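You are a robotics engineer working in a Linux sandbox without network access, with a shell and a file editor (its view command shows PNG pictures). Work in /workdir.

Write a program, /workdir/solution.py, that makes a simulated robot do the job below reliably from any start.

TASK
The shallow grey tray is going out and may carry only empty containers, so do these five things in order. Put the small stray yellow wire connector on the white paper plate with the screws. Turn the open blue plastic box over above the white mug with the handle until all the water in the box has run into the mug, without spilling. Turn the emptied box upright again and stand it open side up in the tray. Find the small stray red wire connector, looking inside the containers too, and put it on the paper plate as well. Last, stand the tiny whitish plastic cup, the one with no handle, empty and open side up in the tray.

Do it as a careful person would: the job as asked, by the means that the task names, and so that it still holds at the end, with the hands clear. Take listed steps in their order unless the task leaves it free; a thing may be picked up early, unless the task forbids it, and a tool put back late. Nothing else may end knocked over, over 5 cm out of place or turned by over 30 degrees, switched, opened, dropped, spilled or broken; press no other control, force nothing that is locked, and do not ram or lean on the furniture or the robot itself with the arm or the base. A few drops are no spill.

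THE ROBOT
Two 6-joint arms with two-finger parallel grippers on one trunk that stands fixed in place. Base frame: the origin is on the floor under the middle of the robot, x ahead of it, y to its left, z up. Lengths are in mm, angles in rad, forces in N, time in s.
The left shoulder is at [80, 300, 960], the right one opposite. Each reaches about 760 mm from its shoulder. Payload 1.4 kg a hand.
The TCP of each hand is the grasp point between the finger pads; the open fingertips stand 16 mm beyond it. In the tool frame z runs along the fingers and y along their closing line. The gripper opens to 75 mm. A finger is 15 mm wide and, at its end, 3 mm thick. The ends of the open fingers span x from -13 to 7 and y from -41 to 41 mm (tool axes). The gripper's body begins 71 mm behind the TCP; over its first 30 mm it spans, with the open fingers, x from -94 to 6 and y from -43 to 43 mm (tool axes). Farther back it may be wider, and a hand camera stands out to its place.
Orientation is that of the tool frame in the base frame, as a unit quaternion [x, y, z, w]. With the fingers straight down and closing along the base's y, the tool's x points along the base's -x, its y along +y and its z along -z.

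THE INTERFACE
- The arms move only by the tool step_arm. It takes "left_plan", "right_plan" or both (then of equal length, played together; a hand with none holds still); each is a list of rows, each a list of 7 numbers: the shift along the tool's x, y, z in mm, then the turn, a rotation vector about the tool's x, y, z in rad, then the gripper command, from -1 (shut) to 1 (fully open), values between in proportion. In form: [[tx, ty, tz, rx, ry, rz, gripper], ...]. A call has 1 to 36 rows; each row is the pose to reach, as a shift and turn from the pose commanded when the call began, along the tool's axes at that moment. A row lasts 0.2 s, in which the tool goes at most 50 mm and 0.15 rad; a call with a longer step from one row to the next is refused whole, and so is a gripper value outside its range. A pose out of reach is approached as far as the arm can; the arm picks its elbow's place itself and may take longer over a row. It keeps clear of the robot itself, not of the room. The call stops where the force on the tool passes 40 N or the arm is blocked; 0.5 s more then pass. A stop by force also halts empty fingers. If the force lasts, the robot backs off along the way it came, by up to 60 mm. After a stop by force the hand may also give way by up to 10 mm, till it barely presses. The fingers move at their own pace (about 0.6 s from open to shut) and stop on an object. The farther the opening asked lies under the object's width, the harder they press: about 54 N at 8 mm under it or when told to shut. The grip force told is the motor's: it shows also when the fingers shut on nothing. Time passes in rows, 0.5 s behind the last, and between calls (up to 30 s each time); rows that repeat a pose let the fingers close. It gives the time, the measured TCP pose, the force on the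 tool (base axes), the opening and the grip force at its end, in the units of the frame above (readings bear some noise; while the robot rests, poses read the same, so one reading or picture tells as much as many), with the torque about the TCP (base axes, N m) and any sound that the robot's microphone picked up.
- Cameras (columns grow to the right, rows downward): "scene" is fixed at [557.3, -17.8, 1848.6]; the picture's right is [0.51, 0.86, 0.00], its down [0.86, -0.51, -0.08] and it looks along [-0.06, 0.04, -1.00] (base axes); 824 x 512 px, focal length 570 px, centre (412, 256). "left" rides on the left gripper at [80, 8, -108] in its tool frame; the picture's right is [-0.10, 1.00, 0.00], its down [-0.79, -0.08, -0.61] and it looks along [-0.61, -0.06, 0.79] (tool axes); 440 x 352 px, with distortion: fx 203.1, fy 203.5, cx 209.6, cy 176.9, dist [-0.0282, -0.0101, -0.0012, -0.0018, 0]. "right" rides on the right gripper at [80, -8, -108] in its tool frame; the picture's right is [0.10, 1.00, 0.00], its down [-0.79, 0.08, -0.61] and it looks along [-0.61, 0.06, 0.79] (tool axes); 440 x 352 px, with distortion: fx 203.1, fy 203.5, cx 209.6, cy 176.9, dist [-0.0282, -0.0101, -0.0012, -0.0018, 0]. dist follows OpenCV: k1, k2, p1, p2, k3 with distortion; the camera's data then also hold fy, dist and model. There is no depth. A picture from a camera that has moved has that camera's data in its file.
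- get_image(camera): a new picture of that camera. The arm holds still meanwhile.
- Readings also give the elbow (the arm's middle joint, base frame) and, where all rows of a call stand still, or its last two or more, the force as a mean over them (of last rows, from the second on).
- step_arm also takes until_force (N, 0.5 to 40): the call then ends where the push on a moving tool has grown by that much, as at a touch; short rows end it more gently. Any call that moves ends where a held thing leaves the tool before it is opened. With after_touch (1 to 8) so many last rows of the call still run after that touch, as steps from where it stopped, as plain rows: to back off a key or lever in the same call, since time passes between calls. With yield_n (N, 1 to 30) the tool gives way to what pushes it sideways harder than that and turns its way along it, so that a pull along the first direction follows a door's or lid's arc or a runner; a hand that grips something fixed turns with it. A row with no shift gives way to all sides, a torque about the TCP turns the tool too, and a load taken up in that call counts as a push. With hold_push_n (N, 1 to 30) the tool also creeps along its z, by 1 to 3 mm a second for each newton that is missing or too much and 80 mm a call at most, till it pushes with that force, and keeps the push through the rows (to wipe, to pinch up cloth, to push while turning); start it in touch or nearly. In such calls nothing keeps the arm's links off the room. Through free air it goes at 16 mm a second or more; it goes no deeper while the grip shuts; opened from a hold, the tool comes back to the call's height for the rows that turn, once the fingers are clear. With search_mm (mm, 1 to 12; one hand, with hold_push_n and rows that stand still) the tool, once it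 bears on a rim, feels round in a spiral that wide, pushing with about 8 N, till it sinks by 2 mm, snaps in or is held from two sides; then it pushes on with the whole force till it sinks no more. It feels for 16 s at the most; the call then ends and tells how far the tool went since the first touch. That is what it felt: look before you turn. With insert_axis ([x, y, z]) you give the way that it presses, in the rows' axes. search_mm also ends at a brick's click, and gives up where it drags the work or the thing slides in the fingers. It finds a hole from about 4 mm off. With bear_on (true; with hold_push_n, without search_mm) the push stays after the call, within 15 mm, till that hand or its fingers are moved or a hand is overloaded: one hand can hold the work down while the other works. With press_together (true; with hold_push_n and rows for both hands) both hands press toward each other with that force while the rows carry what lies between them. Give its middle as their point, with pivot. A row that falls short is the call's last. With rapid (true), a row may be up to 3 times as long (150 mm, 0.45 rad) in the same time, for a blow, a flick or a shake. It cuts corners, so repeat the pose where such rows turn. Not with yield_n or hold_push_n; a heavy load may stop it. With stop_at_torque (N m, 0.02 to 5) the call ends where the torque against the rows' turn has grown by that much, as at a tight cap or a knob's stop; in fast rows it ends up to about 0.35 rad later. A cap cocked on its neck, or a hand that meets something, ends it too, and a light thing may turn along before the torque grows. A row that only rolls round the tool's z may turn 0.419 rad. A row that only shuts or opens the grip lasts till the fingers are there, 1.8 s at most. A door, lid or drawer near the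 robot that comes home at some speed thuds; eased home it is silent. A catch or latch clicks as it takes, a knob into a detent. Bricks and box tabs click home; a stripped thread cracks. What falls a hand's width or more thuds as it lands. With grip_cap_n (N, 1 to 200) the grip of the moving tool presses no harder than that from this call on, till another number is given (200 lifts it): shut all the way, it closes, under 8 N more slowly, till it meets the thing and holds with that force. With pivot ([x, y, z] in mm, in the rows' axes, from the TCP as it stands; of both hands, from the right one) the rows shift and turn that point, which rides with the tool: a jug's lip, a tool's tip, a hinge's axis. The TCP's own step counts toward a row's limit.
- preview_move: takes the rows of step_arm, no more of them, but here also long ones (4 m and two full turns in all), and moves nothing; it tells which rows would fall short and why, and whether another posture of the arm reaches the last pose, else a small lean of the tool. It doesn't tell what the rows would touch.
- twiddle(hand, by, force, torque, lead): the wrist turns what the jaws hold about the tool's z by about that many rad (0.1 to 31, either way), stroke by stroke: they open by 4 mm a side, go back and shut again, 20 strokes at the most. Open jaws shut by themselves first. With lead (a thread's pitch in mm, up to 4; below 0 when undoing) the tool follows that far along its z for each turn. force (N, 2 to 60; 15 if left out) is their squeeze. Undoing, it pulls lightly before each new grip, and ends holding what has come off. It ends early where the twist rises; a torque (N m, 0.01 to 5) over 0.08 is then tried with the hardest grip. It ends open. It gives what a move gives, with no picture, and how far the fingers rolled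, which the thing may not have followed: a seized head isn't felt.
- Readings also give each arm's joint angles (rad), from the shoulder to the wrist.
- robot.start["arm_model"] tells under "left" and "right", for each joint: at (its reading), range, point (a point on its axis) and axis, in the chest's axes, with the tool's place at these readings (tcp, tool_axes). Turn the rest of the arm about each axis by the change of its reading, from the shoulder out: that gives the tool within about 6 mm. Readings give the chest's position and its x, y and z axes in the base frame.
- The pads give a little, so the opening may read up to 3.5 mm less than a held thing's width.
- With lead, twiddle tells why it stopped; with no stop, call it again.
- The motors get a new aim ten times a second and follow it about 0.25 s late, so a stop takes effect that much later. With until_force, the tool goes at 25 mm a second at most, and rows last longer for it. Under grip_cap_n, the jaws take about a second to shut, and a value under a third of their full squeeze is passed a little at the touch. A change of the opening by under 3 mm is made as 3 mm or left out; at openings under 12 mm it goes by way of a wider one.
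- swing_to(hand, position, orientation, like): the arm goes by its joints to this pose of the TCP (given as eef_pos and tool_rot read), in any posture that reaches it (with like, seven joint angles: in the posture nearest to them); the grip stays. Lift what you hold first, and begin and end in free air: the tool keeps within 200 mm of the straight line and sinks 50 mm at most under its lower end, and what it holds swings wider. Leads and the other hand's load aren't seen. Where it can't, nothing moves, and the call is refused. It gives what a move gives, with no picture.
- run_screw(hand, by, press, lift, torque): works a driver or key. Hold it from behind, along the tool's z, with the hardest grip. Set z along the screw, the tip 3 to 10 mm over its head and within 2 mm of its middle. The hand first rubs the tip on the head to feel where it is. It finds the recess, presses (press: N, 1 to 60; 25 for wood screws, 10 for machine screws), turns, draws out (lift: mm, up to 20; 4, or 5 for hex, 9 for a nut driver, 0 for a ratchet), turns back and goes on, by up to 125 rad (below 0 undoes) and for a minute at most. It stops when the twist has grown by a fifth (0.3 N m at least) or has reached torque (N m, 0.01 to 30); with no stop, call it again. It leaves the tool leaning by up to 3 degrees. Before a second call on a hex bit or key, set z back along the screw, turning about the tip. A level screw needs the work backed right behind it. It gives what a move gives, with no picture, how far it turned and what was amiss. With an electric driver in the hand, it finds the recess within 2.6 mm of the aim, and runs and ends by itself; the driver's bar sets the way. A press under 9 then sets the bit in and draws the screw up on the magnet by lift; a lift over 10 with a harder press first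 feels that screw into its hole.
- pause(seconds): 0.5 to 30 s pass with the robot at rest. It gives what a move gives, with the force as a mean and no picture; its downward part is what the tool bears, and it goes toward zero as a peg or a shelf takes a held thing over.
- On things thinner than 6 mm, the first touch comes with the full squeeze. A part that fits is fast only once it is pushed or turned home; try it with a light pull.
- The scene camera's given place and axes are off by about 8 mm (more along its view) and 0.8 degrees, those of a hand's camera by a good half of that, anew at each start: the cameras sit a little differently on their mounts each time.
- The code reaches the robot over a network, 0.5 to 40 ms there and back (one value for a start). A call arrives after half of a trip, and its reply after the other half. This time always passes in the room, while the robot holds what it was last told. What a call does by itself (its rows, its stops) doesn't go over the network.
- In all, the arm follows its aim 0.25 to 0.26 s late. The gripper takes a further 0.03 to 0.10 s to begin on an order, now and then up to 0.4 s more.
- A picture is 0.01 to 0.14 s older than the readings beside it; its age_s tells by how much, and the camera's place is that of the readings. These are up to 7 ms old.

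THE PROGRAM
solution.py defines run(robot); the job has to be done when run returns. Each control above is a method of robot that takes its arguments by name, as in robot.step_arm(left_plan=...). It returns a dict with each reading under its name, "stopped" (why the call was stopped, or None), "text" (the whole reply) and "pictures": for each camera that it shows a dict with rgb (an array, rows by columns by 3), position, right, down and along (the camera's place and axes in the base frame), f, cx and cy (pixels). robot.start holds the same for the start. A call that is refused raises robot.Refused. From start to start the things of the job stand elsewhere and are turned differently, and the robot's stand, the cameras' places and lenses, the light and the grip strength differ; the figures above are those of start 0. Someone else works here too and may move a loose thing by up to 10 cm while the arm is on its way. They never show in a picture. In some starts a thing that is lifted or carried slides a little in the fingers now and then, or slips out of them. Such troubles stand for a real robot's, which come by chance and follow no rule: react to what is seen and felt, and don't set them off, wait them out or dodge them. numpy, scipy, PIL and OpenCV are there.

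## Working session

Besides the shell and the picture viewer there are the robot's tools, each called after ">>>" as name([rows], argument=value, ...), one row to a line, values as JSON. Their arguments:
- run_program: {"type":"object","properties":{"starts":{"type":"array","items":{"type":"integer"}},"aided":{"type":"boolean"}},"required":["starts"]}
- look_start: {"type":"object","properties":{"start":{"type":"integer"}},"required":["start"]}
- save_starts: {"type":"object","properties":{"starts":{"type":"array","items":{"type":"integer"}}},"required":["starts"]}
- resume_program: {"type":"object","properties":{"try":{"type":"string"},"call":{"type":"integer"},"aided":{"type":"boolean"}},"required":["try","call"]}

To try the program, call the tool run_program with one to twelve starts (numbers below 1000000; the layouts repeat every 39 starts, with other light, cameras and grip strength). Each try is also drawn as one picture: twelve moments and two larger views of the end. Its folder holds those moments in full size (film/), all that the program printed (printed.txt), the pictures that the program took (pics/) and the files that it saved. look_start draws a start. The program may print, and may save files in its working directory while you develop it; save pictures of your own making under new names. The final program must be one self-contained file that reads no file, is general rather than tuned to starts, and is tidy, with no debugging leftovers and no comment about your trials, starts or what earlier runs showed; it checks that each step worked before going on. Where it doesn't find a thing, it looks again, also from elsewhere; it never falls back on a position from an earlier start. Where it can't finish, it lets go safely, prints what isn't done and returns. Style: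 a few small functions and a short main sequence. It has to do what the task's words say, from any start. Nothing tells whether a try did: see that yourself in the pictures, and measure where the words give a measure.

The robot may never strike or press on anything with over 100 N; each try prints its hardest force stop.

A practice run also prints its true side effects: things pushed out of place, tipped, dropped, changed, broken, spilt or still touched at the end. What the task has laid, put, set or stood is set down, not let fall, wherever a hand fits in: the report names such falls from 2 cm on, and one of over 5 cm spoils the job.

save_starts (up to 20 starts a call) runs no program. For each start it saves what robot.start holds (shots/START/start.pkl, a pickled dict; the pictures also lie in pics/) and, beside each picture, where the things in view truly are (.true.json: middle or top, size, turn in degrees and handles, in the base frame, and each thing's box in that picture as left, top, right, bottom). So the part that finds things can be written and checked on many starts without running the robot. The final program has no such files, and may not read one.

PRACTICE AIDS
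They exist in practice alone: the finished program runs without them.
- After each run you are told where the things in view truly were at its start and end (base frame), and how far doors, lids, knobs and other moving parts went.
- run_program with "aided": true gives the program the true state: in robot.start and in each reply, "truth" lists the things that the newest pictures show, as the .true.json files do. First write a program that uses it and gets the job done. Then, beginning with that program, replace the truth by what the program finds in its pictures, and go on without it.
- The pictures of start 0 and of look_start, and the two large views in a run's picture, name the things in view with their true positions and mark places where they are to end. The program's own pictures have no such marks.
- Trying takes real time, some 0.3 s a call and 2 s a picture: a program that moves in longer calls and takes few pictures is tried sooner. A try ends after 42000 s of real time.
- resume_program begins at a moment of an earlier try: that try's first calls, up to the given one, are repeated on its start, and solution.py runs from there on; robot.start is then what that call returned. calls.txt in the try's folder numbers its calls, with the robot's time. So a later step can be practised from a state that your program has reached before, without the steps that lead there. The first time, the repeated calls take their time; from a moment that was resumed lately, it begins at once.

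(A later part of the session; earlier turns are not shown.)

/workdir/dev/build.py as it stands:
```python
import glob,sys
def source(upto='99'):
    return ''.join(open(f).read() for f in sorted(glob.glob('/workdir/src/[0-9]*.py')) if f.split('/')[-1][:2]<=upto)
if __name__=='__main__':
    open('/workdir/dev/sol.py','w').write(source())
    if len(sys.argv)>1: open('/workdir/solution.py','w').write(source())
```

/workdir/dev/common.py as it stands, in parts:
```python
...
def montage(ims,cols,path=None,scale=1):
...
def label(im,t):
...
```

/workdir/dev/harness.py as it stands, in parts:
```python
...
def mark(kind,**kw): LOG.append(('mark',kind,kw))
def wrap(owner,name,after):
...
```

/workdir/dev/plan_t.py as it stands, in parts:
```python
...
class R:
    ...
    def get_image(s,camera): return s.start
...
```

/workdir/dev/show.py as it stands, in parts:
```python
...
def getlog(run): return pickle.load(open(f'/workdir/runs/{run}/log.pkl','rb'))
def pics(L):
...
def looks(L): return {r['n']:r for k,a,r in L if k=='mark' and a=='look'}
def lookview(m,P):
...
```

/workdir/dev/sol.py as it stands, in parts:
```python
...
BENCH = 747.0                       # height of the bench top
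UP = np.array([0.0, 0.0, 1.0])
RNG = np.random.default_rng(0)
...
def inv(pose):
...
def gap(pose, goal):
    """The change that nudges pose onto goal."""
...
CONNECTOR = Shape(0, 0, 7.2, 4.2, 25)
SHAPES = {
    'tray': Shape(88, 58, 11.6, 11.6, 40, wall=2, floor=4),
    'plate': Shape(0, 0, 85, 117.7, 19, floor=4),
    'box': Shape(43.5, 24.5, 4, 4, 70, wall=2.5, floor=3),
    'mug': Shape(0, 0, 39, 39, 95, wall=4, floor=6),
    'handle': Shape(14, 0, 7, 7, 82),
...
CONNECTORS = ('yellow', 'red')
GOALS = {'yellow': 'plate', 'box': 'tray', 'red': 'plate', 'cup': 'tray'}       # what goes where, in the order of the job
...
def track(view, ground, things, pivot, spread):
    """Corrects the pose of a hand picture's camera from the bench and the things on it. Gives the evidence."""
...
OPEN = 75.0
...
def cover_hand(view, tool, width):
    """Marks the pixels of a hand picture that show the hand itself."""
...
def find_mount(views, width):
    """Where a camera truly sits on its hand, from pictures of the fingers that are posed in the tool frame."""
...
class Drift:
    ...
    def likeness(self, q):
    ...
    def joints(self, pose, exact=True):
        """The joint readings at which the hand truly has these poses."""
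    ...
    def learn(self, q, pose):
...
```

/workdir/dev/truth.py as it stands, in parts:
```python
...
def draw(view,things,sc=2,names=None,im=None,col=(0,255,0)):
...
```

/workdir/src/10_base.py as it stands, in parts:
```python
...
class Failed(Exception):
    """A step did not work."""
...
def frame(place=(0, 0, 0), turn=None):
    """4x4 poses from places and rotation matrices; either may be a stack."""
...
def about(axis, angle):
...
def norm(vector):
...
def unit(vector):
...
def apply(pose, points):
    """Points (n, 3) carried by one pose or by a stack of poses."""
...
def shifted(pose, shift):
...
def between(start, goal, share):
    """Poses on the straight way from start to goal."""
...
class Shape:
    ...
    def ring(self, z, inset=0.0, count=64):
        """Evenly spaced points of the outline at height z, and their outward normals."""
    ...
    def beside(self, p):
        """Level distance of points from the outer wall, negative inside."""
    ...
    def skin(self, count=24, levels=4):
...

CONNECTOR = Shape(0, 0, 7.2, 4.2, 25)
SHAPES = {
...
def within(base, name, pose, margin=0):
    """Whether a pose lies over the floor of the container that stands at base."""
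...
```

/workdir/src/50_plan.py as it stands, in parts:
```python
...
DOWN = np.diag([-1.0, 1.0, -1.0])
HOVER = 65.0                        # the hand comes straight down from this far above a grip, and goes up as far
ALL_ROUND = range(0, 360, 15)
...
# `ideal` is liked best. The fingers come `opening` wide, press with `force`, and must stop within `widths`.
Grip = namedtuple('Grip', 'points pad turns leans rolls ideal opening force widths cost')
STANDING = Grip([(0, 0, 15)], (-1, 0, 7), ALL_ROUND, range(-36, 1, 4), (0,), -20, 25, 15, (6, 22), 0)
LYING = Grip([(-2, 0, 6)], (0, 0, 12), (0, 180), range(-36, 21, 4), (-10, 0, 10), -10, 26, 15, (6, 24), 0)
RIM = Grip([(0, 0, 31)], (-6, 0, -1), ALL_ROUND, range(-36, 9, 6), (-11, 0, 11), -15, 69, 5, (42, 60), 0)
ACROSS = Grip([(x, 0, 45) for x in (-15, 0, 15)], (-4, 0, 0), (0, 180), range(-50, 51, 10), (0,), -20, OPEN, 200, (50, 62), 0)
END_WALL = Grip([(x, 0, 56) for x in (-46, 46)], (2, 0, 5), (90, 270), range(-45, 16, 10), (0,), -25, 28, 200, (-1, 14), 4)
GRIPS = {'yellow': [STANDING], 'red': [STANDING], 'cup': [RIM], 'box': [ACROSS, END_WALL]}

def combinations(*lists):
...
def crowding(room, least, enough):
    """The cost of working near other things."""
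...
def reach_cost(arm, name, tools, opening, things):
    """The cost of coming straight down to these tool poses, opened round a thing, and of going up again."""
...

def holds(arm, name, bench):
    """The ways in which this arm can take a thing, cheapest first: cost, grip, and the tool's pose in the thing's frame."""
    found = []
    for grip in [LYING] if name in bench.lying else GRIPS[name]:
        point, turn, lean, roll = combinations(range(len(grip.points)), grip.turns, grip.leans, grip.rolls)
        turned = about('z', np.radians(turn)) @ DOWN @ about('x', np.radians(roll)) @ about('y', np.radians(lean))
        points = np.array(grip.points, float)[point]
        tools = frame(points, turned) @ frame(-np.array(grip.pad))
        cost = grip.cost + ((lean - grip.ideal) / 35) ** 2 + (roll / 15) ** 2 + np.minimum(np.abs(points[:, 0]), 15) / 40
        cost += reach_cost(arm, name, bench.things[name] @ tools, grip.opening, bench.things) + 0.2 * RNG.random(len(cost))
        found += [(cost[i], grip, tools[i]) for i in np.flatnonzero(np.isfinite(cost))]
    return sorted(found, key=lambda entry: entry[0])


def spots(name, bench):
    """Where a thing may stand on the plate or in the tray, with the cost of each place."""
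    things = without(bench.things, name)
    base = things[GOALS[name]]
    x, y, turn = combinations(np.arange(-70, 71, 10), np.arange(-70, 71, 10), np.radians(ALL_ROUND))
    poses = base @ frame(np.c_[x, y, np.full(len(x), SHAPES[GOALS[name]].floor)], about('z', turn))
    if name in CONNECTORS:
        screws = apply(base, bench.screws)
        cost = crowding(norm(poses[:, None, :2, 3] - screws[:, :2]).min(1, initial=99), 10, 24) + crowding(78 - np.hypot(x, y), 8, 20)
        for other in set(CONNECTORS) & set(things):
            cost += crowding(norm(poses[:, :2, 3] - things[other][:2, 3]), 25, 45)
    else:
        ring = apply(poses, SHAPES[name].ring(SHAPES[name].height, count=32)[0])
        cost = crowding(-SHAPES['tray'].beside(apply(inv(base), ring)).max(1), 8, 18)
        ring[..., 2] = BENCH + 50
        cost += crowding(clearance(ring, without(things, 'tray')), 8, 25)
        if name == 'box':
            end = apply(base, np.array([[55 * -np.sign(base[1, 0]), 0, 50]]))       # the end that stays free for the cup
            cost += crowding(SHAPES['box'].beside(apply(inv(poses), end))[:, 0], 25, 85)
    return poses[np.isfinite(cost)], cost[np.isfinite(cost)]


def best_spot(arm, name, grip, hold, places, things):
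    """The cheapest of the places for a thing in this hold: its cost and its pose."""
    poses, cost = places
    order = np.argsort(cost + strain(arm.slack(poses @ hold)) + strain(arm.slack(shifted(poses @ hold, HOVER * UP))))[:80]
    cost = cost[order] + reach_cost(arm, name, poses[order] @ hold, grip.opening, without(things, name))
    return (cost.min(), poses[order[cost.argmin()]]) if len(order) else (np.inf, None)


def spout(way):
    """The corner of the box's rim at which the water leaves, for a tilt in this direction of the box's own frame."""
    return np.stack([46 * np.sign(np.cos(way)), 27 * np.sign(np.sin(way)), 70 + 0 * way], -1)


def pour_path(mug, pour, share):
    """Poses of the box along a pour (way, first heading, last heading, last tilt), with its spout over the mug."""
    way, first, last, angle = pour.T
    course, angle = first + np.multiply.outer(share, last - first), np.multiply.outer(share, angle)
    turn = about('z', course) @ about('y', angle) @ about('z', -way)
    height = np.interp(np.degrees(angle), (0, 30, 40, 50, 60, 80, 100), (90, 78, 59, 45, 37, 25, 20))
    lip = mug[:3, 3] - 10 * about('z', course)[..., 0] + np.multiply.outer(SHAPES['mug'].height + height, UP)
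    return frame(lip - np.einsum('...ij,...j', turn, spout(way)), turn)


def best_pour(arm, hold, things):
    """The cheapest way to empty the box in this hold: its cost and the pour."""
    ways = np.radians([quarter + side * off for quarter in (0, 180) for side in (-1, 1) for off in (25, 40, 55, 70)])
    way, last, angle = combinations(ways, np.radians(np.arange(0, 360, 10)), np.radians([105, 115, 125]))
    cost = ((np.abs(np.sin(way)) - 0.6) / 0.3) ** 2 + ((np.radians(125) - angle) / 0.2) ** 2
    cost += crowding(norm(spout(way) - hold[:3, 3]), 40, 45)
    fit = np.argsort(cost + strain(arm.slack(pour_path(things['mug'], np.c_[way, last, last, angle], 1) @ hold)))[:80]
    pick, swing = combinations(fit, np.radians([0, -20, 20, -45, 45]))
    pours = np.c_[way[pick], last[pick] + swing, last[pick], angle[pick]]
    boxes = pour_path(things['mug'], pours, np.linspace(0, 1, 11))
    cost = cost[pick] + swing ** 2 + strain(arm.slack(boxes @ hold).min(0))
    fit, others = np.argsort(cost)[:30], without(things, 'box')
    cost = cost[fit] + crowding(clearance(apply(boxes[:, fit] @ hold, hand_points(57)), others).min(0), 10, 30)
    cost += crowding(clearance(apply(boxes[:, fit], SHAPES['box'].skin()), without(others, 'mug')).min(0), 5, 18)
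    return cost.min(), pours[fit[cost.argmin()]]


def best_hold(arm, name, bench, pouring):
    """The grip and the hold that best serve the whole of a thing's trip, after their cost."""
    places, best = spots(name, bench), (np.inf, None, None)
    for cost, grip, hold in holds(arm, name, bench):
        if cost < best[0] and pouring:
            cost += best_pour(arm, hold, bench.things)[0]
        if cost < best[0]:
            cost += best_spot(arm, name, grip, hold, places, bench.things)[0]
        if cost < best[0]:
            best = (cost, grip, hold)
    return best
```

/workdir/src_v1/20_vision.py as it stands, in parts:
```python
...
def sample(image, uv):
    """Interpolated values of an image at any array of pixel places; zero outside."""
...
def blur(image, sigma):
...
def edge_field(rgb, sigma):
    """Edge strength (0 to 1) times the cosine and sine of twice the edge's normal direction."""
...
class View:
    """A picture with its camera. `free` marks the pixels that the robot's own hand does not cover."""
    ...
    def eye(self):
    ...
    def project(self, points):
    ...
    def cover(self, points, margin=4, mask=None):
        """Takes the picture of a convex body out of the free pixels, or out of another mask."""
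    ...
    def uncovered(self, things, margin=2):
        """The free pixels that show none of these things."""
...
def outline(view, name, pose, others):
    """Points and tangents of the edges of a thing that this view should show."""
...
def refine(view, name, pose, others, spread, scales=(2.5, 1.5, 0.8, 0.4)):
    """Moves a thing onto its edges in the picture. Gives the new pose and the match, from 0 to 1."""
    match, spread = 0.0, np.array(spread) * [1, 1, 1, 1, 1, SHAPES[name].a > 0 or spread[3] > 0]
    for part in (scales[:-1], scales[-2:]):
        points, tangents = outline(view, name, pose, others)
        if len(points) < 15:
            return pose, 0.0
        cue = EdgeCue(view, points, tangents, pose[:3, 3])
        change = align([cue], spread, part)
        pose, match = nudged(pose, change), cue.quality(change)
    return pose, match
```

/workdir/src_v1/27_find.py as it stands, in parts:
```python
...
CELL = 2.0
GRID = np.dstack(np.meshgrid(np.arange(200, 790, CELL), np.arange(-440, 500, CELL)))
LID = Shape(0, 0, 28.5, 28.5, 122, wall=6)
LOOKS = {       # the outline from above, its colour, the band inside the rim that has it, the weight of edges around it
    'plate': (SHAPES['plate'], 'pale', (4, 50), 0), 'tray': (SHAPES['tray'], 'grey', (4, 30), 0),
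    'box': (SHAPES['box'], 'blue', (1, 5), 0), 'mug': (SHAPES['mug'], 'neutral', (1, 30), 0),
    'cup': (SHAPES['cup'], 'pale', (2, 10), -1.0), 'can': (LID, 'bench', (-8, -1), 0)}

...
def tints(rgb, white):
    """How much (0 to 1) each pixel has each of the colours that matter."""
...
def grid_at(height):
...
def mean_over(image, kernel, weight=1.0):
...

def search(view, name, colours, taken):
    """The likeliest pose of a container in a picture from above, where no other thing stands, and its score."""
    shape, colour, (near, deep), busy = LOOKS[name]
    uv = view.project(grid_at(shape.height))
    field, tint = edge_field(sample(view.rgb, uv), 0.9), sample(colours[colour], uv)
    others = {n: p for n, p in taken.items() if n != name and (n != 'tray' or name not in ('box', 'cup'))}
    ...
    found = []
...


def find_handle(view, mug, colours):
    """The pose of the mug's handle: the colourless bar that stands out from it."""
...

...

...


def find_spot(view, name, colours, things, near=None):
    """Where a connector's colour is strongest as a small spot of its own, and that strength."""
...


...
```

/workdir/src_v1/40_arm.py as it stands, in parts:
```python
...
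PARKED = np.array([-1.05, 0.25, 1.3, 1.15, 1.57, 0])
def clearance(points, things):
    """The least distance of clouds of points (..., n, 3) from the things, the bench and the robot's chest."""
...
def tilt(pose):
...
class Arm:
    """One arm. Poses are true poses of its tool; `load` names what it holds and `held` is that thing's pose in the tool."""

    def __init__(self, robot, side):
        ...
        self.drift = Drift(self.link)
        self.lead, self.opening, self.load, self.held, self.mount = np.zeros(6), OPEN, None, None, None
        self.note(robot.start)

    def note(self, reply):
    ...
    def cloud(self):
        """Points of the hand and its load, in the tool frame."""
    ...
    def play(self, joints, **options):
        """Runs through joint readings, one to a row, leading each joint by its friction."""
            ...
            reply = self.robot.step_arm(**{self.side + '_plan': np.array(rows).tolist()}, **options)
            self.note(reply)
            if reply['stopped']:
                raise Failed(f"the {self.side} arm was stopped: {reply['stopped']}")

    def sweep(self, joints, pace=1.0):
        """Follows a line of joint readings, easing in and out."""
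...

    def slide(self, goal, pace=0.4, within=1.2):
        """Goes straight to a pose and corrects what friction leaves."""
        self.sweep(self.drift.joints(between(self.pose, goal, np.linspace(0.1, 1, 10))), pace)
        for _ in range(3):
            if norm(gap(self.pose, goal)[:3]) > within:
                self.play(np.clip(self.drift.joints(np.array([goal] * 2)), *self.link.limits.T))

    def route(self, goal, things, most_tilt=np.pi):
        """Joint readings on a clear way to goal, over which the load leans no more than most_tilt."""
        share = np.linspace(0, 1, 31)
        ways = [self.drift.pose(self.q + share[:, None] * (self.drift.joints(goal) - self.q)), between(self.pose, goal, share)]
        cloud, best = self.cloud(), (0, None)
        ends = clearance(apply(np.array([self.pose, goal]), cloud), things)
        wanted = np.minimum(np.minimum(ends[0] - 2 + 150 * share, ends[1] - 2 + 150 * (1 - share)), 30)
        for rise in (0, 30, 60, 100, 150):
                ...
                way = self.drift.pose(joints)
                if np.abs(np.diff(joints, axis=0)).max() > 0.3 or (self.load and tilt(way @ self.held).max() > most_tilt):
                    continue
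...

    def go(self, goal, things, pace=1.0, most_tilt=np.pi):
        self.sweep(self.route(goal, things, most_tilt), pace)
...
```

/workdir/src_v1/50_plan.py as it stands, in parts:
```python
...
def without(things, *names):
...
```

```bash
cd /workdir; python3 - <<'E'
p='src/27_find.py'; s=open(p).read()
s=s[:s.index("def search(view")]+'''def search(view, name, colours, things):
    """The likeliest pose of a container in a picture, where no other thing stands, and its score."""
    shape, colour, (near, deep), busy = LOOKS[name]
    uv = view.project(grid_at(shape.height))
    field, tint = edge_field(sample(view.rgb, uv), 0.9), sample(colours[colour], uv)
    others = [n for n in things if n != name and n in LOOKS and name != GOALS.get(n) and n != GOALS.get(name)]
    room = sample(view.uncovered({n: things[n] for n in others}), uv)
    if name in things:
        room *= 1 + (norm(GRID - things[name][:2, 3]) < 6)          # where it stood, it most likely still stands
    half = int(shape.reach / CELL) + 6
    x, y = np.meshgrid(*[np.arange(-half, half + 1) * CELL] * 2)
    found = []
    for angle in np.radians(np.arange(0, 180, 6) if shape.a else [0]):
        side = shape.beside(np.dstack([x, y, np.full_like(x, shape.height)]) @ about('z', angle))
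        down, right = np.gradient(side / CELL)
        rim = np.exp(-((side + shape.wall / 2) / (1.2 + shape.wall / 2)) ** 2)
        arcs = [rim] if shape.a else [rim * (np.cos(np.arctan2(y, x) - k * np.pi / 4) > 0.9) for k in range(8)]
        score = np.array([mean_over(field[..., 0], arc, right ** 2 - down ** 2) + mean_over(field[..., 1], arc, 2 * right * down)
                          for arc in arcs])
        score = score.mean(0) - 0.7 * score.std(0)
        if busy:
            score += mean_over(norm(field), (side > 4) & (side < 9), busy)
            score += mean_over(sample(colours['red'], uv), side < -14, 0.3)
        score *= mean_over(tint, (-side > near) & (-side < deep)) * room
        at = np.unravel_index(score.argmax(), score.shape)
        found.append((score[at], frame([*GRID[at], BENCH], about('z', angle))))
    return max(found, key=lambda entry: entry[0])


'''+s[s.index("def find_handle"):s.index("def find_spot")]+'''def find_screws(view, plate):
    """Points of the plate's floor, in its own frame, that are darker than their surroundings."""
    floor = np.c_[np.mgrid[-74:75:3, -74:75:3].reshape(2, -1).T, np.full(2500, 8)]
    floor, green = floor[norm(floor[:, :2]) < 74], view.rgb[..., 1].astype(np.float32) + 1
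    shade = green / cv2.morphologyEx(green, cv2.MORPH_CLOSE, np.ones((9, 9)))
    return floor[sample(shade, view.project(apply(plate, floor))) < 0.7]


def find_spot(view, name, colours, things):
    """Where a connector's colour is strongest as a small spot of its own, after that strength."""
    uv = view.project(grid_at(15))
    usable = view.uncovered({n: p for n, p in things.items() if n == 'can'})
    tint, around = (sample(colours[colour] * usable, uv) for colour in (name, 'fiery' if name == 'red' else name))
    score = blur(tint, 4 / CELL) - 1.5 * np.maximum(blur(around, 14 / CELL) - 0.15, 0)
    at = np.unravel_index(score.argmax(), score.shape)
    return score[at], frame([*GRID[at], BENCH])


def holders(pose, things):
    """The names of the containers in or on which a pose lies."""
    return [name for name, base in things.items() if SHAPES[name].floor and within(base, name, pose, -8)]


def grounded(pose, things):
    """The pose at the height of what lies under it."""
    return shifted(pose, (BENCH + sum(SHAPES[name].floor for name in holders(pose, things)) - pose[2, 3]) * UP)


def fit_connector(view, tint, pose, things):
    """Fits a connector's silhouette, standing or lying, to its colour near a pose in a hand picture.

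    Gives the new pose, the match (None if too little of it can show), and whether it lies.
    """
    free = view.uncovered({n: p for n, p in things.items() if n == 'can'})
    for name in set(holders(pose, things)) - {'plate'}:
        walls = np.ones_like(free)
        view.cover(apply(things[name], SHAPES[name].ring(SHAPES[name].height, 1.5)[0]), 0, walls)
        free *= 1 - walls
    shifts = np.c_[np.mgrid[-14:14.1:0.7, -14:14.1:0.7].reshape(2, -1).T, np.zeros(41 * 41)]
    middle, uv = view.project(pose[:3, 3] + 8 * UP), view.project(pose[:3, 3] + 8 * UP + shifts)
    turns = about('z', np.radians(np.arange(0, 360, 10)))
    rests, fits = [np.eye(4), *(frame(turn=turns) @ frame([-12, 0, 6], about('y', np.pi / 2)))], []
    for rest in rests:
        body = view.project(apply(rest, CONNECTOR.skin(levels=2)) + pose[:3, 3]) - middle + 45
        stamp = cv2.fillConvexPoly(np.zeros((91, 91), np.float32), cv2.convexHull(np.round(body).astype(np.int32)), 1)
        coloured, shown = (sample(cv2.filter2D(image, -1, stamp), uv) for image in (tint * free, free))
        score = (2 * coloured - shown) * (0.85 if fits else 1) * (1 - (norm(shifts) / 45) ** 2)
        at = score.argmax()
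        fits.append((score[at], len(fits), shifts[at], coloured[at] / (shown[at] + 1), shown[len(shown) // 2] / stamp.sum()))
    _, index, shift, match, _ = max(fits, key=lambda entry: entry[0])
    turn = turns[index - 1] if index else pose[:3, :3]
    return frame(pose[:3, 3] + shift, turn), match if fits[0][-1] > 0.35 else None, index > 0


SLIDE = np.array([1, 1, 0, 0, 0, 0.02])     # the spread of a thing that stands on the bench, per mm of doubt
WIDE = (5, 3, 1.5, 0.8, 0.4)                # pixel scales for a thing that may be well off


class Bench:
    """What is known of the bench: where the things stand, and how its top looks from above.

    `unseen` names the things that the last survey missed, `lying` the connectors that lie on their sides.
    """

    def __init__(self, robot):
        self.robot, self.things, self.unseen, self.lying, self.pours = robot, {}, set(), set(), 0
        view = View(robot.get_image(camera='scene')['pictures']['scene'])
        plate = search(view, 'plate', tints(view.rgb, np.percentile(view.rgb, 95, (0, 1))), {})[1]
        self.white = np.median(sample(view.rgb, view.project(apply(plate, SHAPES['plate'].ring(19, 10)[0]))), 0)
        rise = refine(view, 'plate', plate, {}, [3, 3, 20, 0, 0, 0])[0][2, 3] - BENCH
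        view.pose = shifted(view.pose, -rise * UP)                  # the plate's known size gives the camera's height
        for name in ('plate', 'tray', 'box', 'mug', 'cup', 'can'):
            self.find(view, name)
        colours = tints(view.rgb, self.white)
        top = cv2.morphologyEx((colours['bench'] > 0.5).astype(np.uint8), cv2.MORPH_OPEN, np.ones((7, 7)))
        glove = cv2.morphologyEx((colours['fiery'] > 0.3).astype(np.uint8), cv2.MORPH_OPEN, np.ones((3, 3)))
        self.ground, self.top = view, np.maximum(top, 1 - view.uncovered(self.things, 8))
        view.free = (cv2.dilate(top, np.ones((15, 15))) > cv2.dilate(glove, np.ones((5, 5)))) * view.uncovered(self.things)

    def survey(self, *held):
        """Finds anew, from above, all the things that are not held."""
        self.view = View(self.robot.get_image(camera='scene')['pictures']['scene'])
        self.view.pose = self.ground.pose
        self.unseen = {name for name in (*LOOKS, *CONNECTORS) if name not in held and not self.find(self.view, name)}

    def find(self, view, name):
        """Searches the whole bench for a thing in one picture. Gives whether it is there."""
        colours, others = tints(view.rgb, self.white), without(self.things, name, *CONNECTORS)
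        score, pose = (find_spot if name in CONNECTORS else search)(view, name, colours, self.things)
        pose = grounded(pose, others) if name in GOALS else pose
        if name in CONNECTORS:
            if score < 0.3:
                return False
            if name in self.lying and name in self.things and norm(gap(pose, self.things[name])[:2]) < 7:
                return True
            self.lying.discard(name)
        elif name != 'can':
            pose, match = refine(view, name, pose, others, 3 * SLIDE)
            if score < 0.02 or not match or match < 0.25:
                return False
        self.things[name] = pose
        if name == 'mug':
            self.things['handle'] = find_handle(view, pose, colours)
        if name == 'plate':
            self.screws = find_screws(view, pose)
        return True

    def check(self, view, name):
        """Corrects a thing's pose from a hand picture; fails if the thing is not as it was thought to be."""
        old, lay = self.things[name], name in self.lying
        if name in CONNECTORS:
            pose, match, lies = fit_connector(view, tints(view.rgb, self.white)[name], old, self.things)
        else:
            (pose, match), lies = refine(view, name, old, self.things, 6 * SLIDE, WIDE), False
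        if match is None:
            return
        if match < (0.45 if name in CONNECTORS else 0.2):
            raise Failed(f'the {name} is not where it was')
        self.things[name] = pose
        self.lying = self.lying - {name} | ({name} if lies else set())
        if lies != lay or norm(gap(old, pose)[:2]) > 10 or abs(np.sin(gap(old, pose)[5])) > 0.4:
            raise Failed(f'the {name} has moved')

    def box_blueness(self):
        """How blue the middle of the box's floor is from above; water makes it grey."""
        middle = apply(self.things['box'], np.c_[np.mgrid[-20:21:4, -6:7:3].reshape(2, -1).T, np.full(55, 45)])
        return np.median(sample(tints(self.view.rgb, self.white)['blue'], self.view.project(middle)))
'''
s=s.replace("""    'cup': (SHAPES['cup'], 'pale', (2, 10), -1.0), 'can': (LID, 'bench', (-8, -1), 0)}""","""    'can': (LID, 'bench', (-8, -1), 0), 'cup': (SHAPES['cup'], 'pale', (2, 10), -1.0)}""")
open(p,'w').write(s)

p='src/20_vision.py'; s=open(p).read()
s=s.replace('''Gives the new pose and the match, from 0 to 1."""''','''Gives the new pose and the match (None if too little can show)."""''').replace("""        if len(points) < 15:
            return pose, 0.0""","""        if len(points) < 20:
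            return pose, None""")
open(p,'w').write(s)

p='src/50_plan.py'; s=open(p).read()
s=s.replace("STANDING = Grip([(0, 0, 15)],","STANDING = Grip([(0, 0, 15), (0, 0, 18)],")
s=s.replace("""(-1, 14), 4)
GRIPS = {'yellow': [STANDING], 'red': [STANDING], 'cup': [RIM], 'box': [ACROSS, END_WALL]}""","""(-1, 14))
GRIPS = {'yellow': STANDING, 'red': STANDING, 'cup': RIM, 'box': ACROSS}""").replace("widths cost')","widths')").replace("), 0)\nLYING","))\nLYING").replace("), 0)\nRIM","))\nRIM").replace("), 0)\nACROSS","))\nACROSS").replace("), 0)\nEND_WALL","))\nEND_WALL")
s=s[:s.index("def holds(")]+'''def holds(arm, name, grip, things):
    """Tool poses, in the thing's own frame, by which this arm can take it, after their costs; the best come first."""
    point, turn, lean, roll = combinations(range(len(grip.points)), grip.turns, grip.leans, grip.rolls)
    turned = about('z', np.radians(turn)) @ DOWN @ about('x', np.radians(roll)) @ about('y', np.radians(lean))
    tools = frame(np.array(grip.points)[point], turned) @ frame(-np.array(grip.pad))
    cost = ((lean - grip.ideal) / 35) ** 2 + (roll / 15) ** 2 + 0.35 * (point > 0) + 0.2 * RNG.random(len(point))
    cost += reach_cost(arm, name, things[name] @ tools, grip.opening, things)
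    return [(cost[i], tools[i]) for i in np.argsort(cost) if np.isfinite(cost[i])]


'''+s[s.index("def spots("):]
s=s.replace("for x in (-15, 0, 15)]","for x in (0, -15, 15)]")
s=s.replace('''def best_spot(arm''','''def handier_spots(arm, bench):
    """Free places on the bench top, near the box, where it would point more toward this arm; with their costs."""
    box, others = bench.things['box'], without(bench.things, 'box')
    share, aside, turn = combinations(np.arange(0, 0.6, 0.08), range(-45, 46, 15), np.radians(ALL_ROUND))
    inward = gap(box, others['tray'])[:3] * [1, 1, 0]
    places = box[:3, 3] + np.outer(share, inward) + np.outer(aside, unit(np.cross(UP, inward)))
    poses, out = frame(places, about('z', turn)), (places - arm.link.base)[:, :2]
    cost = np.maximum(norm(out) - 440, 0) / 40 + 3 * np.sum(unit(out) * poses[:, :2, 1], 1) ** 2 + (aside / 45) ** 2 + 2 * share
    cost += crowding(clearance(apply(poses, SHAPES['box'].ring(38)[0]), others), 15, 38)
    foot = bench.ground.project(apply(poses, SHAPES['box'].ring(0)[0]))
    fit = np.isfinite(cost) & (sample(bench.top.astype(np.float32), foot).mean(1) > 0.85)
    return poses[fit], cost[fit]


def best_spot(arm''')
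s=s.replace("    cost += crowding(norm(spout(way) - hold[:3, 3]), 40, 45)\n","")
s=s.replace('''def spout(way):
    """The corner of the box's rim at which the water leaves, for a tilt in this direction of the box's own frame."""
    return np.stack([46 * np.sign(np.cos(way)), 27 * np.sign(np.sin(way)), 70 + 0 * way], -1)


''','').replace('''    """Poses of the box along a pour (way, first heading, last heading, last tilt), with its spout over the mug."""
    way, first, last, angle = pour.T
''','''    """Poses of the box at shares of a pour, with the lowest corner of its rim over the mug.

    A pour is: the way of the tilt in the box's own frame, its first and last heading, and the last tilt.
    """
    way, first, last, angle = pour.T
    spout = np.stack([46 * np.sign(np.cos(way)), 27 * np.sign(np.sin(way)), 70 + 0 * way], -1)
''').replace("turn, spout(way))","turn, spout)")
s=s[:s.index("def best_hold")]+'''Plan = namedtuple('Plan', 'cost arm grip hold')


def best_plan(arm, name, grip, places, things, pouring=False):
    """The hold that best serves the whole of a thing's trip to one of the places."""
    best = Plan(np.inf, arm, grip, None)
    for cost, hold in holds(arm, name, grip, things):
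        if cost < best.cost and pouring:
            cost += best_pour(arm, hold, things)[0]
        if cost < best.cost:
            cost += best_spot(arm, name, grip, hold, places, things)[0]
        if cost < best.cost:
            best = Plan(cost, arm, grip, hold)
    return best
'''
open(p,'w').write(s)

p='src/40_arm.py'; s=open(p).read()
s=s.replace('''    """One arm. Poses are true poses of its tool; `load` names what it holds and `held` is that thing's pose in the tool."""''','''    """One arm. Poses are true poses of its tool.

    `load` names what it holds with `grip`, `held` is that thing's pose in the tool, `source` its pose when it was taken.
    """''')
s=s.replace("""        self.lead, self.opening, self.load, self.held, self.mount = np.zeros(6), OPEN, None, None, None
""","""        self.lead, self.opening, self.mount = np.zeros(6), OPEN, None
        self.load = self.grip = self.held = self.source = None
""")
s=s.replace("""            self.note(reply)
            if reply['stopped']:""","""            self.note(reply)
            if self.load and self.width < self.grip.widths[0]:
                lost, self.load = self.load, None
                raise Failed(f'the {lost} slipped out of the fingers')
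            if reply['stopped']:""")
s=s.replace('''    def slide(self, goal, pace=0.4, within=1.2):
        """Goes straight to a pose and corrects what friction leaves."""
        self.sweep(self.drift.joints(between(self.pose, goal, np.linspace(0.1, 1, 10))), pace)
        for _ in range(3):
            if norm(gap(self.pose, goal)[:3]) > within:
''','''    def slide(self, goal, corrections=2):
        """Goes straight to a pose and corrects what friction leaves."""
        self.sweep(self.drift.joints(between(self.pose, goal, np.linspace(0.1, 1, 10))), 0.4)
        for _ in range(corrections):
            if norm(gap(self.pose, goal)[:3]) > 1.2:
''')
s=s.replace("def route(self, goal, things, most_tilt=np.pi):","def route(self, goal, things):").replace('''on a clear way to goal, over which the load leans no more than most_tilt."""''','''on a clear way to goal, over which a load stays nearly upright."""''').replace("tilt(way @ self.held).max() > most_tilt):","tilt(way @ self.held).max() > most_tilt):").replace("        cloud, best = self.cloud(), (0, None)\n","        cloud, best = self.cloud(), (0, None)\n        most_tilt = tilt(self.pose @ self.held) + 0.25 if self.load == 'box' else np.pi\n")
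s=s[:s.index("    def go(self")]+'''    def go(self, goal, things):
        self.sweep(self.route(goal, things), 0.45 if self.load == 'box' else 0.8 if self.load else 1)

    def rise(self, height):
        self.slide(shifted(self.pose, height * UP), corrections=0)

    def fingers(self, opening, force=200):
        self.opening = opening
        self.play(np.array([self.q] * 3), grip_cap_n=force)

    def picture(self):
        """A picture from this hand's camera, posed in the tool frame."""
        view = View(self.robot.get_image(camera=self.side)['pictures'][self.side])
        view.pose = inv(self.read) @ view.pose if self.mount is None else self.mount
        return view

    def gauge(self, view):
        """Measures from a picture, posed in the tool frame, how a container sits in the fingers."""
        cover_hand(view, np.eye(4), self.width)
        if self.load in LOOKS:
            held, match = refine(view, self.load, self.held, {}, [6, 2, 6, 0.02, 0.08, 0.02], WIDE)
            self.held = held if match and match > 0.25 else self.held
        if self.load:
            view.cover(apply(self.held, SHAPES[self.load].skin()), 6)
        return view

    def locate(self, view, q, bench):
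        """Learns where the hand truly was when it took a picture at these joint readings, and poses the picture there."""
        tool = self.drift.pose(q)
        known = self.drift.likeness(q).max(initial=0) > 0.3
        spread = [4] * 3 + [0.015] * 3 if known else [7] * 3 + [0.031] * 3 if len(self.drift.q) else [14] * 3 + [0.06] * 3
        view.pose = tool @ self.mount
        evidence = track(view, bench.ground, bench.things, tool[:3, 3], spread)
        if evidence > 30:
            self.drift.learn(q, view.pose @ inv(self.mount))
        view.pose = self.drift.pose(q) @ self.mount
        return view

    def look(self, bench):
        return self.locate(self.gauge(self.picture()), self.q, bench)


def prepare(robot):
    """Moves the arms out of the scene camera's way, takes in the bench and calibrates both hands."""
    arms, firsts = [Arm(robot, side) for side in ('left', 'right')], []
    for arm in arms:
        q, views = arm.q, []
        for share in (0, 0.5, 1):
            if share:
                arm.sweep(q + np.array([[share - 0.25], [share]]) * (PARKED - q))
            views.append(arm.picture())
        arm.mount = views[0].pose = find_mount(views, arm.width)
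        firsts.append((arm.gauge(views[0]), q))
    bench = Bench(robot)
    for arm, first in zip(arms, firsts):
        arm.locate(*first, bench)
    return bench, arms
'''
open(p,'w').write(s)
E
cat > src/60_steps.py <<'E'


# ---------------------------------------------------------------- the steps

def pick(plan, name, bench):
    """Takes a thing by the planned hold and lifts it."""
    arm, grip, hold = plan[1:]
    if hold is None:
        raise Failed(f'there is no way to take the {name}')
    arm.grip, arm.opening = grip, grip.opening
    arm.go(shifted(bench.things[name] @ hold, HOVER * UP), bench.things)
    for height in (min(SHAPES[name].height - hold[2, 3] + 22, 45), 0):
        bench.check(arm.look(bench), name)
        arm.slide(shifted(bench.things[name] @ hold, height * UP))
    arm.fingers(0, grip.force)
    if not grip.widths[0] < arm.width < grip.widths[1]:
        raise Failed(f'the fingers missed the {name}')
    arm.load, arm.source = name, bench.things.pop(name)
    arm.held = inv(arm.pose) @ arm.source
    arm.held[1, 3] = inv(hold)[1, 3]                                # the fingers centre what they close on
    arm.rise(HOVER)
    arm.look(bench)


def set_down(arm, spot, bench, base=None):
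    """Carries the load to a spot, on the container named base if any, and lets it go there."""
    name = arm.load
    arm.go(shifted(spot @ inv(arm.held), HOVER * UP), bench.things)
    for height, corrections in ((14, 2), (1, 0)):
        view = arm.look(bench)
        if base:
            bench.check(view, base)
        arm.slide(shifted(spot @ inv(arm.held), height * UP), corrections)
    bench.things[name], arm.load = spot, None
    arm.fingers(arm.grip.opening)
    arm.rise(HOVER)


def put(arm, places, bench, base=None):
    cost, spot = best_spot(arm, arm.load, arm.grip, inv(arm.held), places, bench.things)
    if not np.isfinite(cost):
        raise Failed(f'there is no free place for the {arm.load}')
    set_down(arm, spot, bench, base)


def pour(arm, bench):
    """Turns the box over above the mug, lets it drain, and turns it upright again."""
    cost, how = best_pour(arm, inv(arm.held), bench.things)
    if not np.isfinite(cost):
        raise Failed('there is no way to turn the box over above the mug')

    def tools(start, end):
        return pour_path(bench.things['mug'], how, np.linspace(start, end, 13)) @ inv(arm.held)

    arm.go(tools(0, 0)[0], bench.things)
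    bench.check(arm.look(bench), 'mug')
    arm.slide(tools(0, 0)[0])
    for share in (0.25, 0.5, 0.75, 1):
        arm.sweep(arm.drift.joints(tools(share - 0.25, share)), 0.25)
        arm.gauge(arm.picture())
    arm.play(np.array([arm.q] * 10))
    turned_over = tilt(arm.pose @ arm.held) > np.radians(97)
    arm.sweep(arm.drift.joints(tools(1, 0)), 0.8)
    arm.gauge(arm.picture())
    if not turned_over:
        raise Failed('the box did not turn over far enough')
    bench.pours += 1


def withdraw(arm, bench):
    """Clears the view from above: an empty hand parks, a loaded one goes back over where its load stood."""
    if not arm.load and not arm.opening:
        arm.fingers(arm.grip.opening)
    lowest = apply(arm.pose, arm.cloud())[:, 2].min() - BENCH
    if lowest < 50:
        arm.rise(HOVER - lowest)
    if arm.load:
        arm.go(shifted(arm.source @ inv(arm.held), HOVER * UP), bench.things)
    elif np.abs(arm.q - PARKED).max() > 0.1:
        arm.go(arm.drift.pose(PARKED), bench.things)


def scout(arms, name, bench):
    """Looks with the free hands' cameras, from several places, for a thing that does not show from above."""
    for arm in (arm for arm in arms if not arm.load):
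        for swing in (0, 0.35, 0.7):
            arm.go(arm.drift.pose(np.r_[swing, PARKED[1:]]), bench.things)
            found = bench.find(arm.look(bench), name)
            if found:
                break
        withdraw(arm, bench)
        if found:
            return
    raise Failed(f'the {name} is nowhere to be seen')


def wet(bench):
    """Whether the box still has to be poured out."""
    return bench.pours == 0 or (bench.pours == 1 and 'box' in bench.things and bench.box_blueness() < -1)


def unfinished(bench):
    """The things that the last survey did not show where they belong, in the order of the job."""
    return [name for name, goal in GOALS.items()
            if not {name, goal} <= set(bench.things) - bench.unseen or goal not in holders(bench.things[name], bench.things)
            or (name == 'box' and wet(bench))]


def move(arms, name, bench):
    """Brings a thing to where it belongs; the box is poured out on its way."""
    pouring = name == 'box' and wet(bench)
    for needed in {name, GOALS[name], 'mug' if pouring else name} & bench.unseen:
        scout(arms, needed, bench)
    arm = next((arm for arm in arms if arm.load), None)
    if arm is None:
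        grip = LYING if name in bench.lying else GRIPS[name]
        plans = [best_plan(arm, name, grip, spots(name, bench), bench.things, pouring) for arm in arms]
        plan = min(plans, key=lambda plan: plan.cost)
        if pouring and not np.isfinite(plan.cost):
            return turn_box(min(arms, key=lambda arm: norm(arm.link.base - bench.things['box'][:3, 3])), bench)
        pick(plan, name, bench)
        arm = plan.arm
    if pouring:
        pour(arm, bench)
    put(arm, spots(name, bench), bench, GOALS[name])


def turn_box(arm, bench):
    """Sets the box, which cannot be taken for pouring as it stands, where it can."""
    places = handier_spots(arm, bench)
    plans = [best_plan(arm, 'box', grip, places, bench.things) for grip in (ACROSS, END_WALL)]
    pick(min(plans, key=lambda plan: plan.cost), 'box', bench)
    put(arm, places, bench)


def put_back(arms, bench):
    """Returns what the hands hold to where it stood, and parks them."""
    for arm in arms:
        withdraw(arm, bench)
        if arm.load:
            set_down(arm, arm.source, bench)
            withdraw(arm, bench)


def run(robot):
    bench, arms = prepare(robot)
    todo, setbacks = list(GOALS), 0
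    for attempts_left in range(14, -1, -1):
        try:
            if setbacks > 1 or not attempts_left:
                put_back(arms, bench)
            for arm in arms:
                withdraw(arm, bench)
            held = [arm.load for arm in arms if arm.load]
            bench.survey(*held)
            todo = unfinished(bench)
            if todo and attempts_left:
                move(arms, (held + todo)[0], bench)
            setbacks = 0
        except Failed as trouble:
            print(f'Setback: {trouble}.')
            setbacks += 1
        if not todo:
            print('The job is done.')
            return
    print('Not done: ' + '; '.join(f'the {name} to the {GOALS[name]}' for name in todo) + '.')
E
cat > dev/hooks.py <<'E'
import numpy as np,copy
def install(S,wrap,say,mark,STATE,LOG):
    def r1(a,n=0): return '('+' '.join('%.*f'%(n,x) for x in a)+')'
    wrap(S,'track',lambda r,*a,**k: STATE.update(ev=r))
    wrap(S,'refine',lambda r,*a,**k: STATE.update(match=r[1]))
    wrap(S,'fit_connector',lambda r,*a,**k: STATE.update(match=r[1],lies=r[2]))
    wrap(S,'search',lambda r,*a,**k: STATE.update(score=r[0]))
    wrap(S,'find_spot',lambda r,*a,**k: STATE.update(score=r[0],match=None))
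    f2=lambda m: '-' if m is None else '%.2f'%m
    old=S.Arm.locate
    def locate(arm,view,q,bench):
        T=arm.drift.pose(q); r=old(arm,view,q,bench); e=S.gap(T,arm.drift.pose(q)); ev=STATE['ev']
        say(' look',arm.side[0],round(ev),r1(e[:3],1),'%.1f'%np.degrees(S.norm(e[3:])),'w',arm.width)
        mark('look',side=arm.side,tool=arm.drift.pose(q),cam=view.pose.copy(),things=dict(bench.things),load=arm.load,held=arm.held,width=arm.width,q=q,ev=ev,n=STATE.get('n'),truth=STATE.get('truth'),white=bench.white,mount=arm.mount,lying=set(bench.lying),de=e)
        return r
    S.Arm.locate=locate
    oldg=S.Arm.gauge
    def gauge(arm,view):
        h=arm.held; r=oldg(arm,view)
        if arm.load in S.LOOKS:
            e=S.gap(h,arm.held); say('  gauge',f2(STATE['match']),r1(e[:3],1),r1(np.degrees(e[3:]),1),'tilt %.0f'%np.degrees(S.tilt(arm.pose@arm.held)))
            mark('gauge',side=arm.side,tool=arm.pose,cam=arm.pose@arm.mount,things=dict(STATE['bench'].things),load=arm.load,held=arm.held,before=h,width=arm.width,n=STATE.get('n'),mount=arm.mount,match=STATE['match'])
        return r
    S.Arm.gauge=gauge
    old2=S.Bench.check
    def check(b,view,name):
        p=b.things[name]; STATE['lies']=False
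        try: return old2(b,view,name)
        finally:
            e=S.gap(p,b.things[name]); say('  check',name,f2(STATE['match']),r1(e[:2],1),'%.1f'%np.degrees(e[5]),'LIES'*STATE['lies']); mark('check',name=name,match=STATE['match'],e=e,n=STATE.get('n'))
    S.Bench.check=check
    oldf=S.Bench.find
    def find(b,view,name):
        p=b.things.get(name); STATE['match']=None; r=oldf(b,view,name); d=0 if p is None or not r else S.norm(S.gap(p,b.things[name])[:2])
        STATE.setdefault('finds',[]).append('%s %.2f/%s%s%s'%(name[:3],STATE['score'],f2(STATE['match']),'' if r else ' UNSEEN',' MOVED %.0f'%d if d>3 else '')); mark('find',name=name,ok=r,score=STATE['score'],match=STATE['match'],d=d,n=STATE.get('n')); return r
    S.Bench.find=find
    olds=S.Bench.survey
    def survey(b,*a):
        STATE['bench']=b; STATE['finds']=[]; olds(b,*a); say('SURVEY',', '.join(STATE['finds']),'blue %.2f'%b.box_blueness() if 'box' in b.things else '')
        mark('survey',things=dict(b.things),n=STATE.get('n'),cam=b.view.pose,white=b.white,truth=STATE.get('truth'),screws=b.screws)
    S.Bench.survey=survey
    wrap(S.Arm,'slide',lambda r,arm,goal,*a,**k: say(' slide',r1(S.gap(goal,arm.pose)[:3],1),'F',r1(LOG[-1][2][arm.side+'_ft_force'])))
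    wrap(S.Arm,'fingers',lambda r,arm,*a,**k: say(' fingers',a,arm.width,LOG[-1][2][arm.side+'_gripper_force']))
    oldp=S.pick
    def pick(plan,name,bench):
        h=plan.hold; say('PICK',name,plan.arm.side,'%.1f'%plan.cost,None if h is None else r1(np.degrees([np.arctan2(-h[0,1],h[1,1]),np.arcsin(h[2,0]),np.arcsin(h[2,1])])),'open',plan.grip.opening); return oldp(plan,name,bench)
    S.pick=pick
E
cd dev; python3 build.py; cat > t.py <<'E'
from show import *
L=getlog('008_start0'); P=pics(L); K=looks(L); import time
ims=[]
for n,name in((13,'yellow'),(18,'yellow'),(22,'yellow'),(33,'yellow'),(89,'red'),(91,'red'),(94,'red'),(107,'red')):
    m=K[n]; v=lookview(m,P); th=dict(m['things']); p0=K[13 if n<30 else 33 if n==33 else 89 if n<100 else 107]['things'][name]; t0=time.time()
    tint=tints(v.rgb,m['white'])[name]; p,mt,lies=fit_connector(v,tint,p0,th); print(n,gap(p0,p)[:2],mt,lies,'%.2f'%(time.time()-t0))
    im=np.dstack([tint*255]*3).astype(np.uint8); im=cv2.resize(im,None,fx=4,fy=4); im=draw(v,{name:p},4,im=im); u,w=(v.project(p[:3,3]+[0,0,13])*4)
    ims.append(cv2.getRectSubPix(im,(220,220),(float(u),float(w))))
montage(ims,8,'../out/a.png')
for n in(48,50,75,77,82,117,120,124):
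    m=K[n]; v=lookview(m,P); v.pose=inv(m['tool'])@m['cam']; h,mt=refine(v,m['load'],m['held'],{},[6,2,6,.02,.08,.02],WIDE); e=gap(m['held'],h); print(n,m['load'],'%.2f'%mt,e[:3],np.degrees(e[3:]))
for n,name in((27,'plate'),(30,'plate'),(36,'box'),(41,'box'),(50,'mug'),(75,'mug'),(77,'tray'),(82,'tray'),(109,'cup'),(111,'cup'),(120,'tray'),(124,'tray')):
    m=K[n]; v=lookview(m,P); th=m['things']
    if m['load']: v.cover(apply(m['tool']@m['held'],SHAPES[m['load']].skin()),6)
    p,mt=refine(v,name,th[name],th,6*SLIDE,WIDE); F=[]
    for k in range(10):
        a=k*.628; q,f=refine(v,name,shifted(th[name],(30+7*k)*np.array([np.cos(a),np.sin(a),0])),th,6*SLIDE,WIDE)
        if norm(gap(q,p)[:2])>6: F.append(-1 if f is None else round(float(f),2))
    print(n,name,mt and '%.2f'%mt,gap(th[name],p)[:2],len(outline(v,name,p,th)[0]),sorted(F))
E
python3 t.py
```

```text
13 [1.4 0.7] 0.85146815 False 0.63
18 [1.4 0.7] 0.80605984 False 0.64
22 [-11.2 -13.3] -4.2489337e-15 True 0.63
33 [9.8 5.6] 0.74748826 False 0.63
89 [-1.4 -2.1] 0.8248167 False 0.61
91 [-2.8 -5.6] 0.9007216 False 0.62
94 [-2.8 -5.6] 0.87104607 False 0.59
107 [ 2.8 -1.4] 0.7507847 False 0.59
48 box 0.62 [-1.6  0.3  4.7] [ 1.1 -5.7  0.5]
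50 box 0.57 [0.1 0.9 5.8] [-0.4 -2.7  0.3]
75 box 0.62 [ 2.   0.7 10. ] [-0.8 -1.7  0.2]
77 box 0.47 [ 3.1  2.5 10.5] [-1.5 -5.6  1. ]Traceback (most recent call last):
  File "/workdir/dev/t.py", line 11, in <module>
    m=K[n]; v=lookview(m,P); v.pose=inv(m['tool'])@m['cam']; h,mt=refine(v,m['load'],m['held'],{},[6,2,6,.02,.08,.02],WIDE); e=gap(m['held'],h); print(n,m['load'],'%.2f'%mt,e[:3],np.degrees(e[3:]))
                                                                                                                                                                   ~~~~~~^~~
TypeError: must be real number, not NoneType
```

View /workdir/out/a.png

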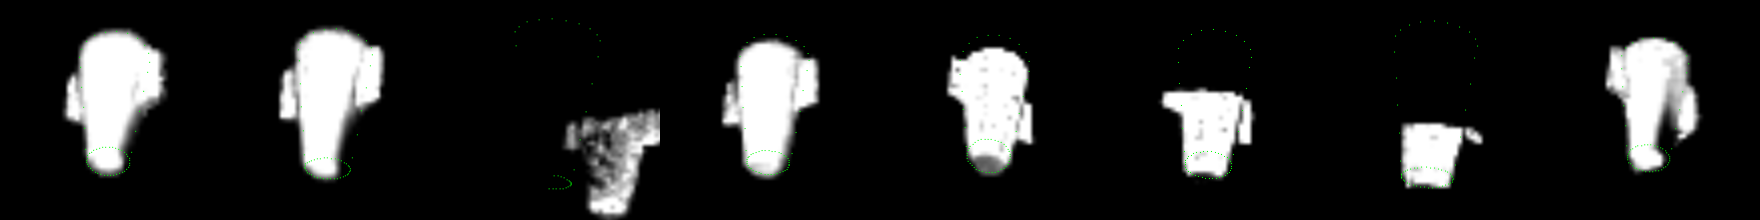

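```bash
cd /workdir; sed -i 's/CONNECTOR = Shape(0, 0, 7.2, 4.2, 25)/CONNECTOR = Shape(0, 0, 6.6, 3.7, 26)/' src/10_base.py; sed -i 's/fit_connector(view, tints(view.rgb, self.white)\[name\], old/fit_connector(view, ramp(tints(view.rgb, self.white)[name], 0.1, 0.5), old/' src/27_find.py; cd dev; python3 build.py; cat > t.py <<'E'
from show import *
L=getlog('008_start0'); P=pics(L); K=looks(L); import time
ims=[]
for n in(48,50,75,77,82,117,120,124):
    m=K[n]; v=lookview(m,P); v.pose=inv(m['tool'])@m['cam']; h,mt=refine(v,m['load'],m['held'],{},[6,2,6,.02,.08,.02],WIDE); e=gap(m['held'],h); print(n,m['load'],mt,e[:3],np.degrees(e[3:]),len(outline(v,m['load'],h,{})[0]))
    if n in(48,50,75,77,82,117): ims.append(label(draw(v,{m['load']:h},1.4),n))
montage(ims,3,'../out/a.png')
for n,name in((27,'plate'),(30,'plate'),(36,'box'),(41,'box'),(50,'mug'),(75,'mug'),(77,'tray'),(82,'tray'),(109,'cup'),(111,'cup'),(120,'tray'),(124,'tray')):
    m=K[n]; v=lookview(m,P); th=m['things']
    if m['load']: v.cover(apply(m['tool']@m['held'],SHAPES[m['load']].skin()),6)
    p,mt=refine(v,name,th[name],th,6*SLIDE,WIDE); F=[]
    for k in range(10):
        a=k*.628; q,f=refine(v,name,shifted(th[name],(30+7*k)*np.array([np.cos(a),np.sin(a),0])),th,6*SLIDE,WIDE)
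        if norm(gap(q,p)[:2])>6: F.append(-1 if f is None else round(float(f),2))
    print(n,name,mt and '%.2f'%mt,gap(th[name],p)[:2],len(outline(v,name,p,th)[0]),sorted(F))
E
python3 t.py
```

```text
48 box 0.6169949655811788 [-1.6  0.3  4.7] [ 1.1 -5.7  0.5] 38
50 box 0.571226551162289 [0.1 0.9 5.8] [-0.4 -2.7  0.3] 36
75 box 0.6164607077903509 [ 2.   0.7 10. ] [-0.8 -1.7  0.2] 38
77 box 0.46938374288990703 [ 3.1  2.5 10.5] [-1.5 -5.6  1. ] 105
82 box None [-16.1   1.6 -14.3] [-1.2  2.9  0. ] 15
117 cup 0.37709140917041495 [0.  0.9 0.4] [-0.7  1.  -1. ] 67
120 cup 0.6532577218949874 [-0.8  0.   0.2] [-0. -2. -1.] 65
124 cup 0.6962258637009039 [-0.4 -0.1 -0.6] [ 0.3 -1.8 -0. ] 65
27 plate 0.48 [-3.2 -4.7] 71 [0.07, 0.07, 0.08, 0.09, 0.1, 0.12, 0.12, 0.15, 0.15]
30 plate 0.56 [-1.3 -1.8] 44 [-1, -1, 0.06, 0.1, 0.1, 0.12, 0.12, 0.13, 0.15, 0.18]
36 box 0.50 [ 0.4 -0.2] 153 [0.03, 0.04, 0.05, 0.12, 0.13, 0.14, 0.15, 0.26, 0.29]
41 box 0.49 [1.5 0.1] 186 [0.07, 0.08, 0.09, 0.1, 0.15, 0.16, 0.16, 0.18, 0.19]
50 mug 0.32 [1.8 1.2] 69 [0.03, 0.05, 0.07, 0.07, 0.07, 0.07, 0.09, 0.1, 0.14, 0.19]
75 mug 0.31 [-0.4  0.7] 69 [-1, 0.03, 0.05, 0.06, 0.06, 0.07, 0.08, 0.09, 0.17, 0.17]
77 tray 0.40 [-0.1  0.2] 122 [0.05, 0.07, 0.08, 0.14, 0.14, 0.16, 0.18, 0.18, 0.2, 0.23]
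82 tray 0.49 [-0.6 -0.8] 157 [0.07, 0.07, 0.09, 0.13, 0.15, 0.18, 0.24, 0.26, 0.33]
109 cup 0.50 [-0.3 -1.1] 84 [0.03, 0.04, 0.04, 0.04, 0.07, 0.09, 0.12, 0.12, 0.17]
111 cup 0.51 [0.8 0.1] 98 [0.04, 0.05, 0.08, 0.09, 0.09, 0.12, 0.13, 0.16]
120 tray 0.42 [-8.6  9.5] 115 [0.05, 0.06, 0.08, 0.08, 0.11, 0.12, 0.15, 0.16, 0.22, 0.27]
124 tray 0.48 [-7.2  8.2] 106 [0.03, 0.03, 0.08, 0.09, 0.11, 0.13, 0.18, 0.19, 0.38]
```

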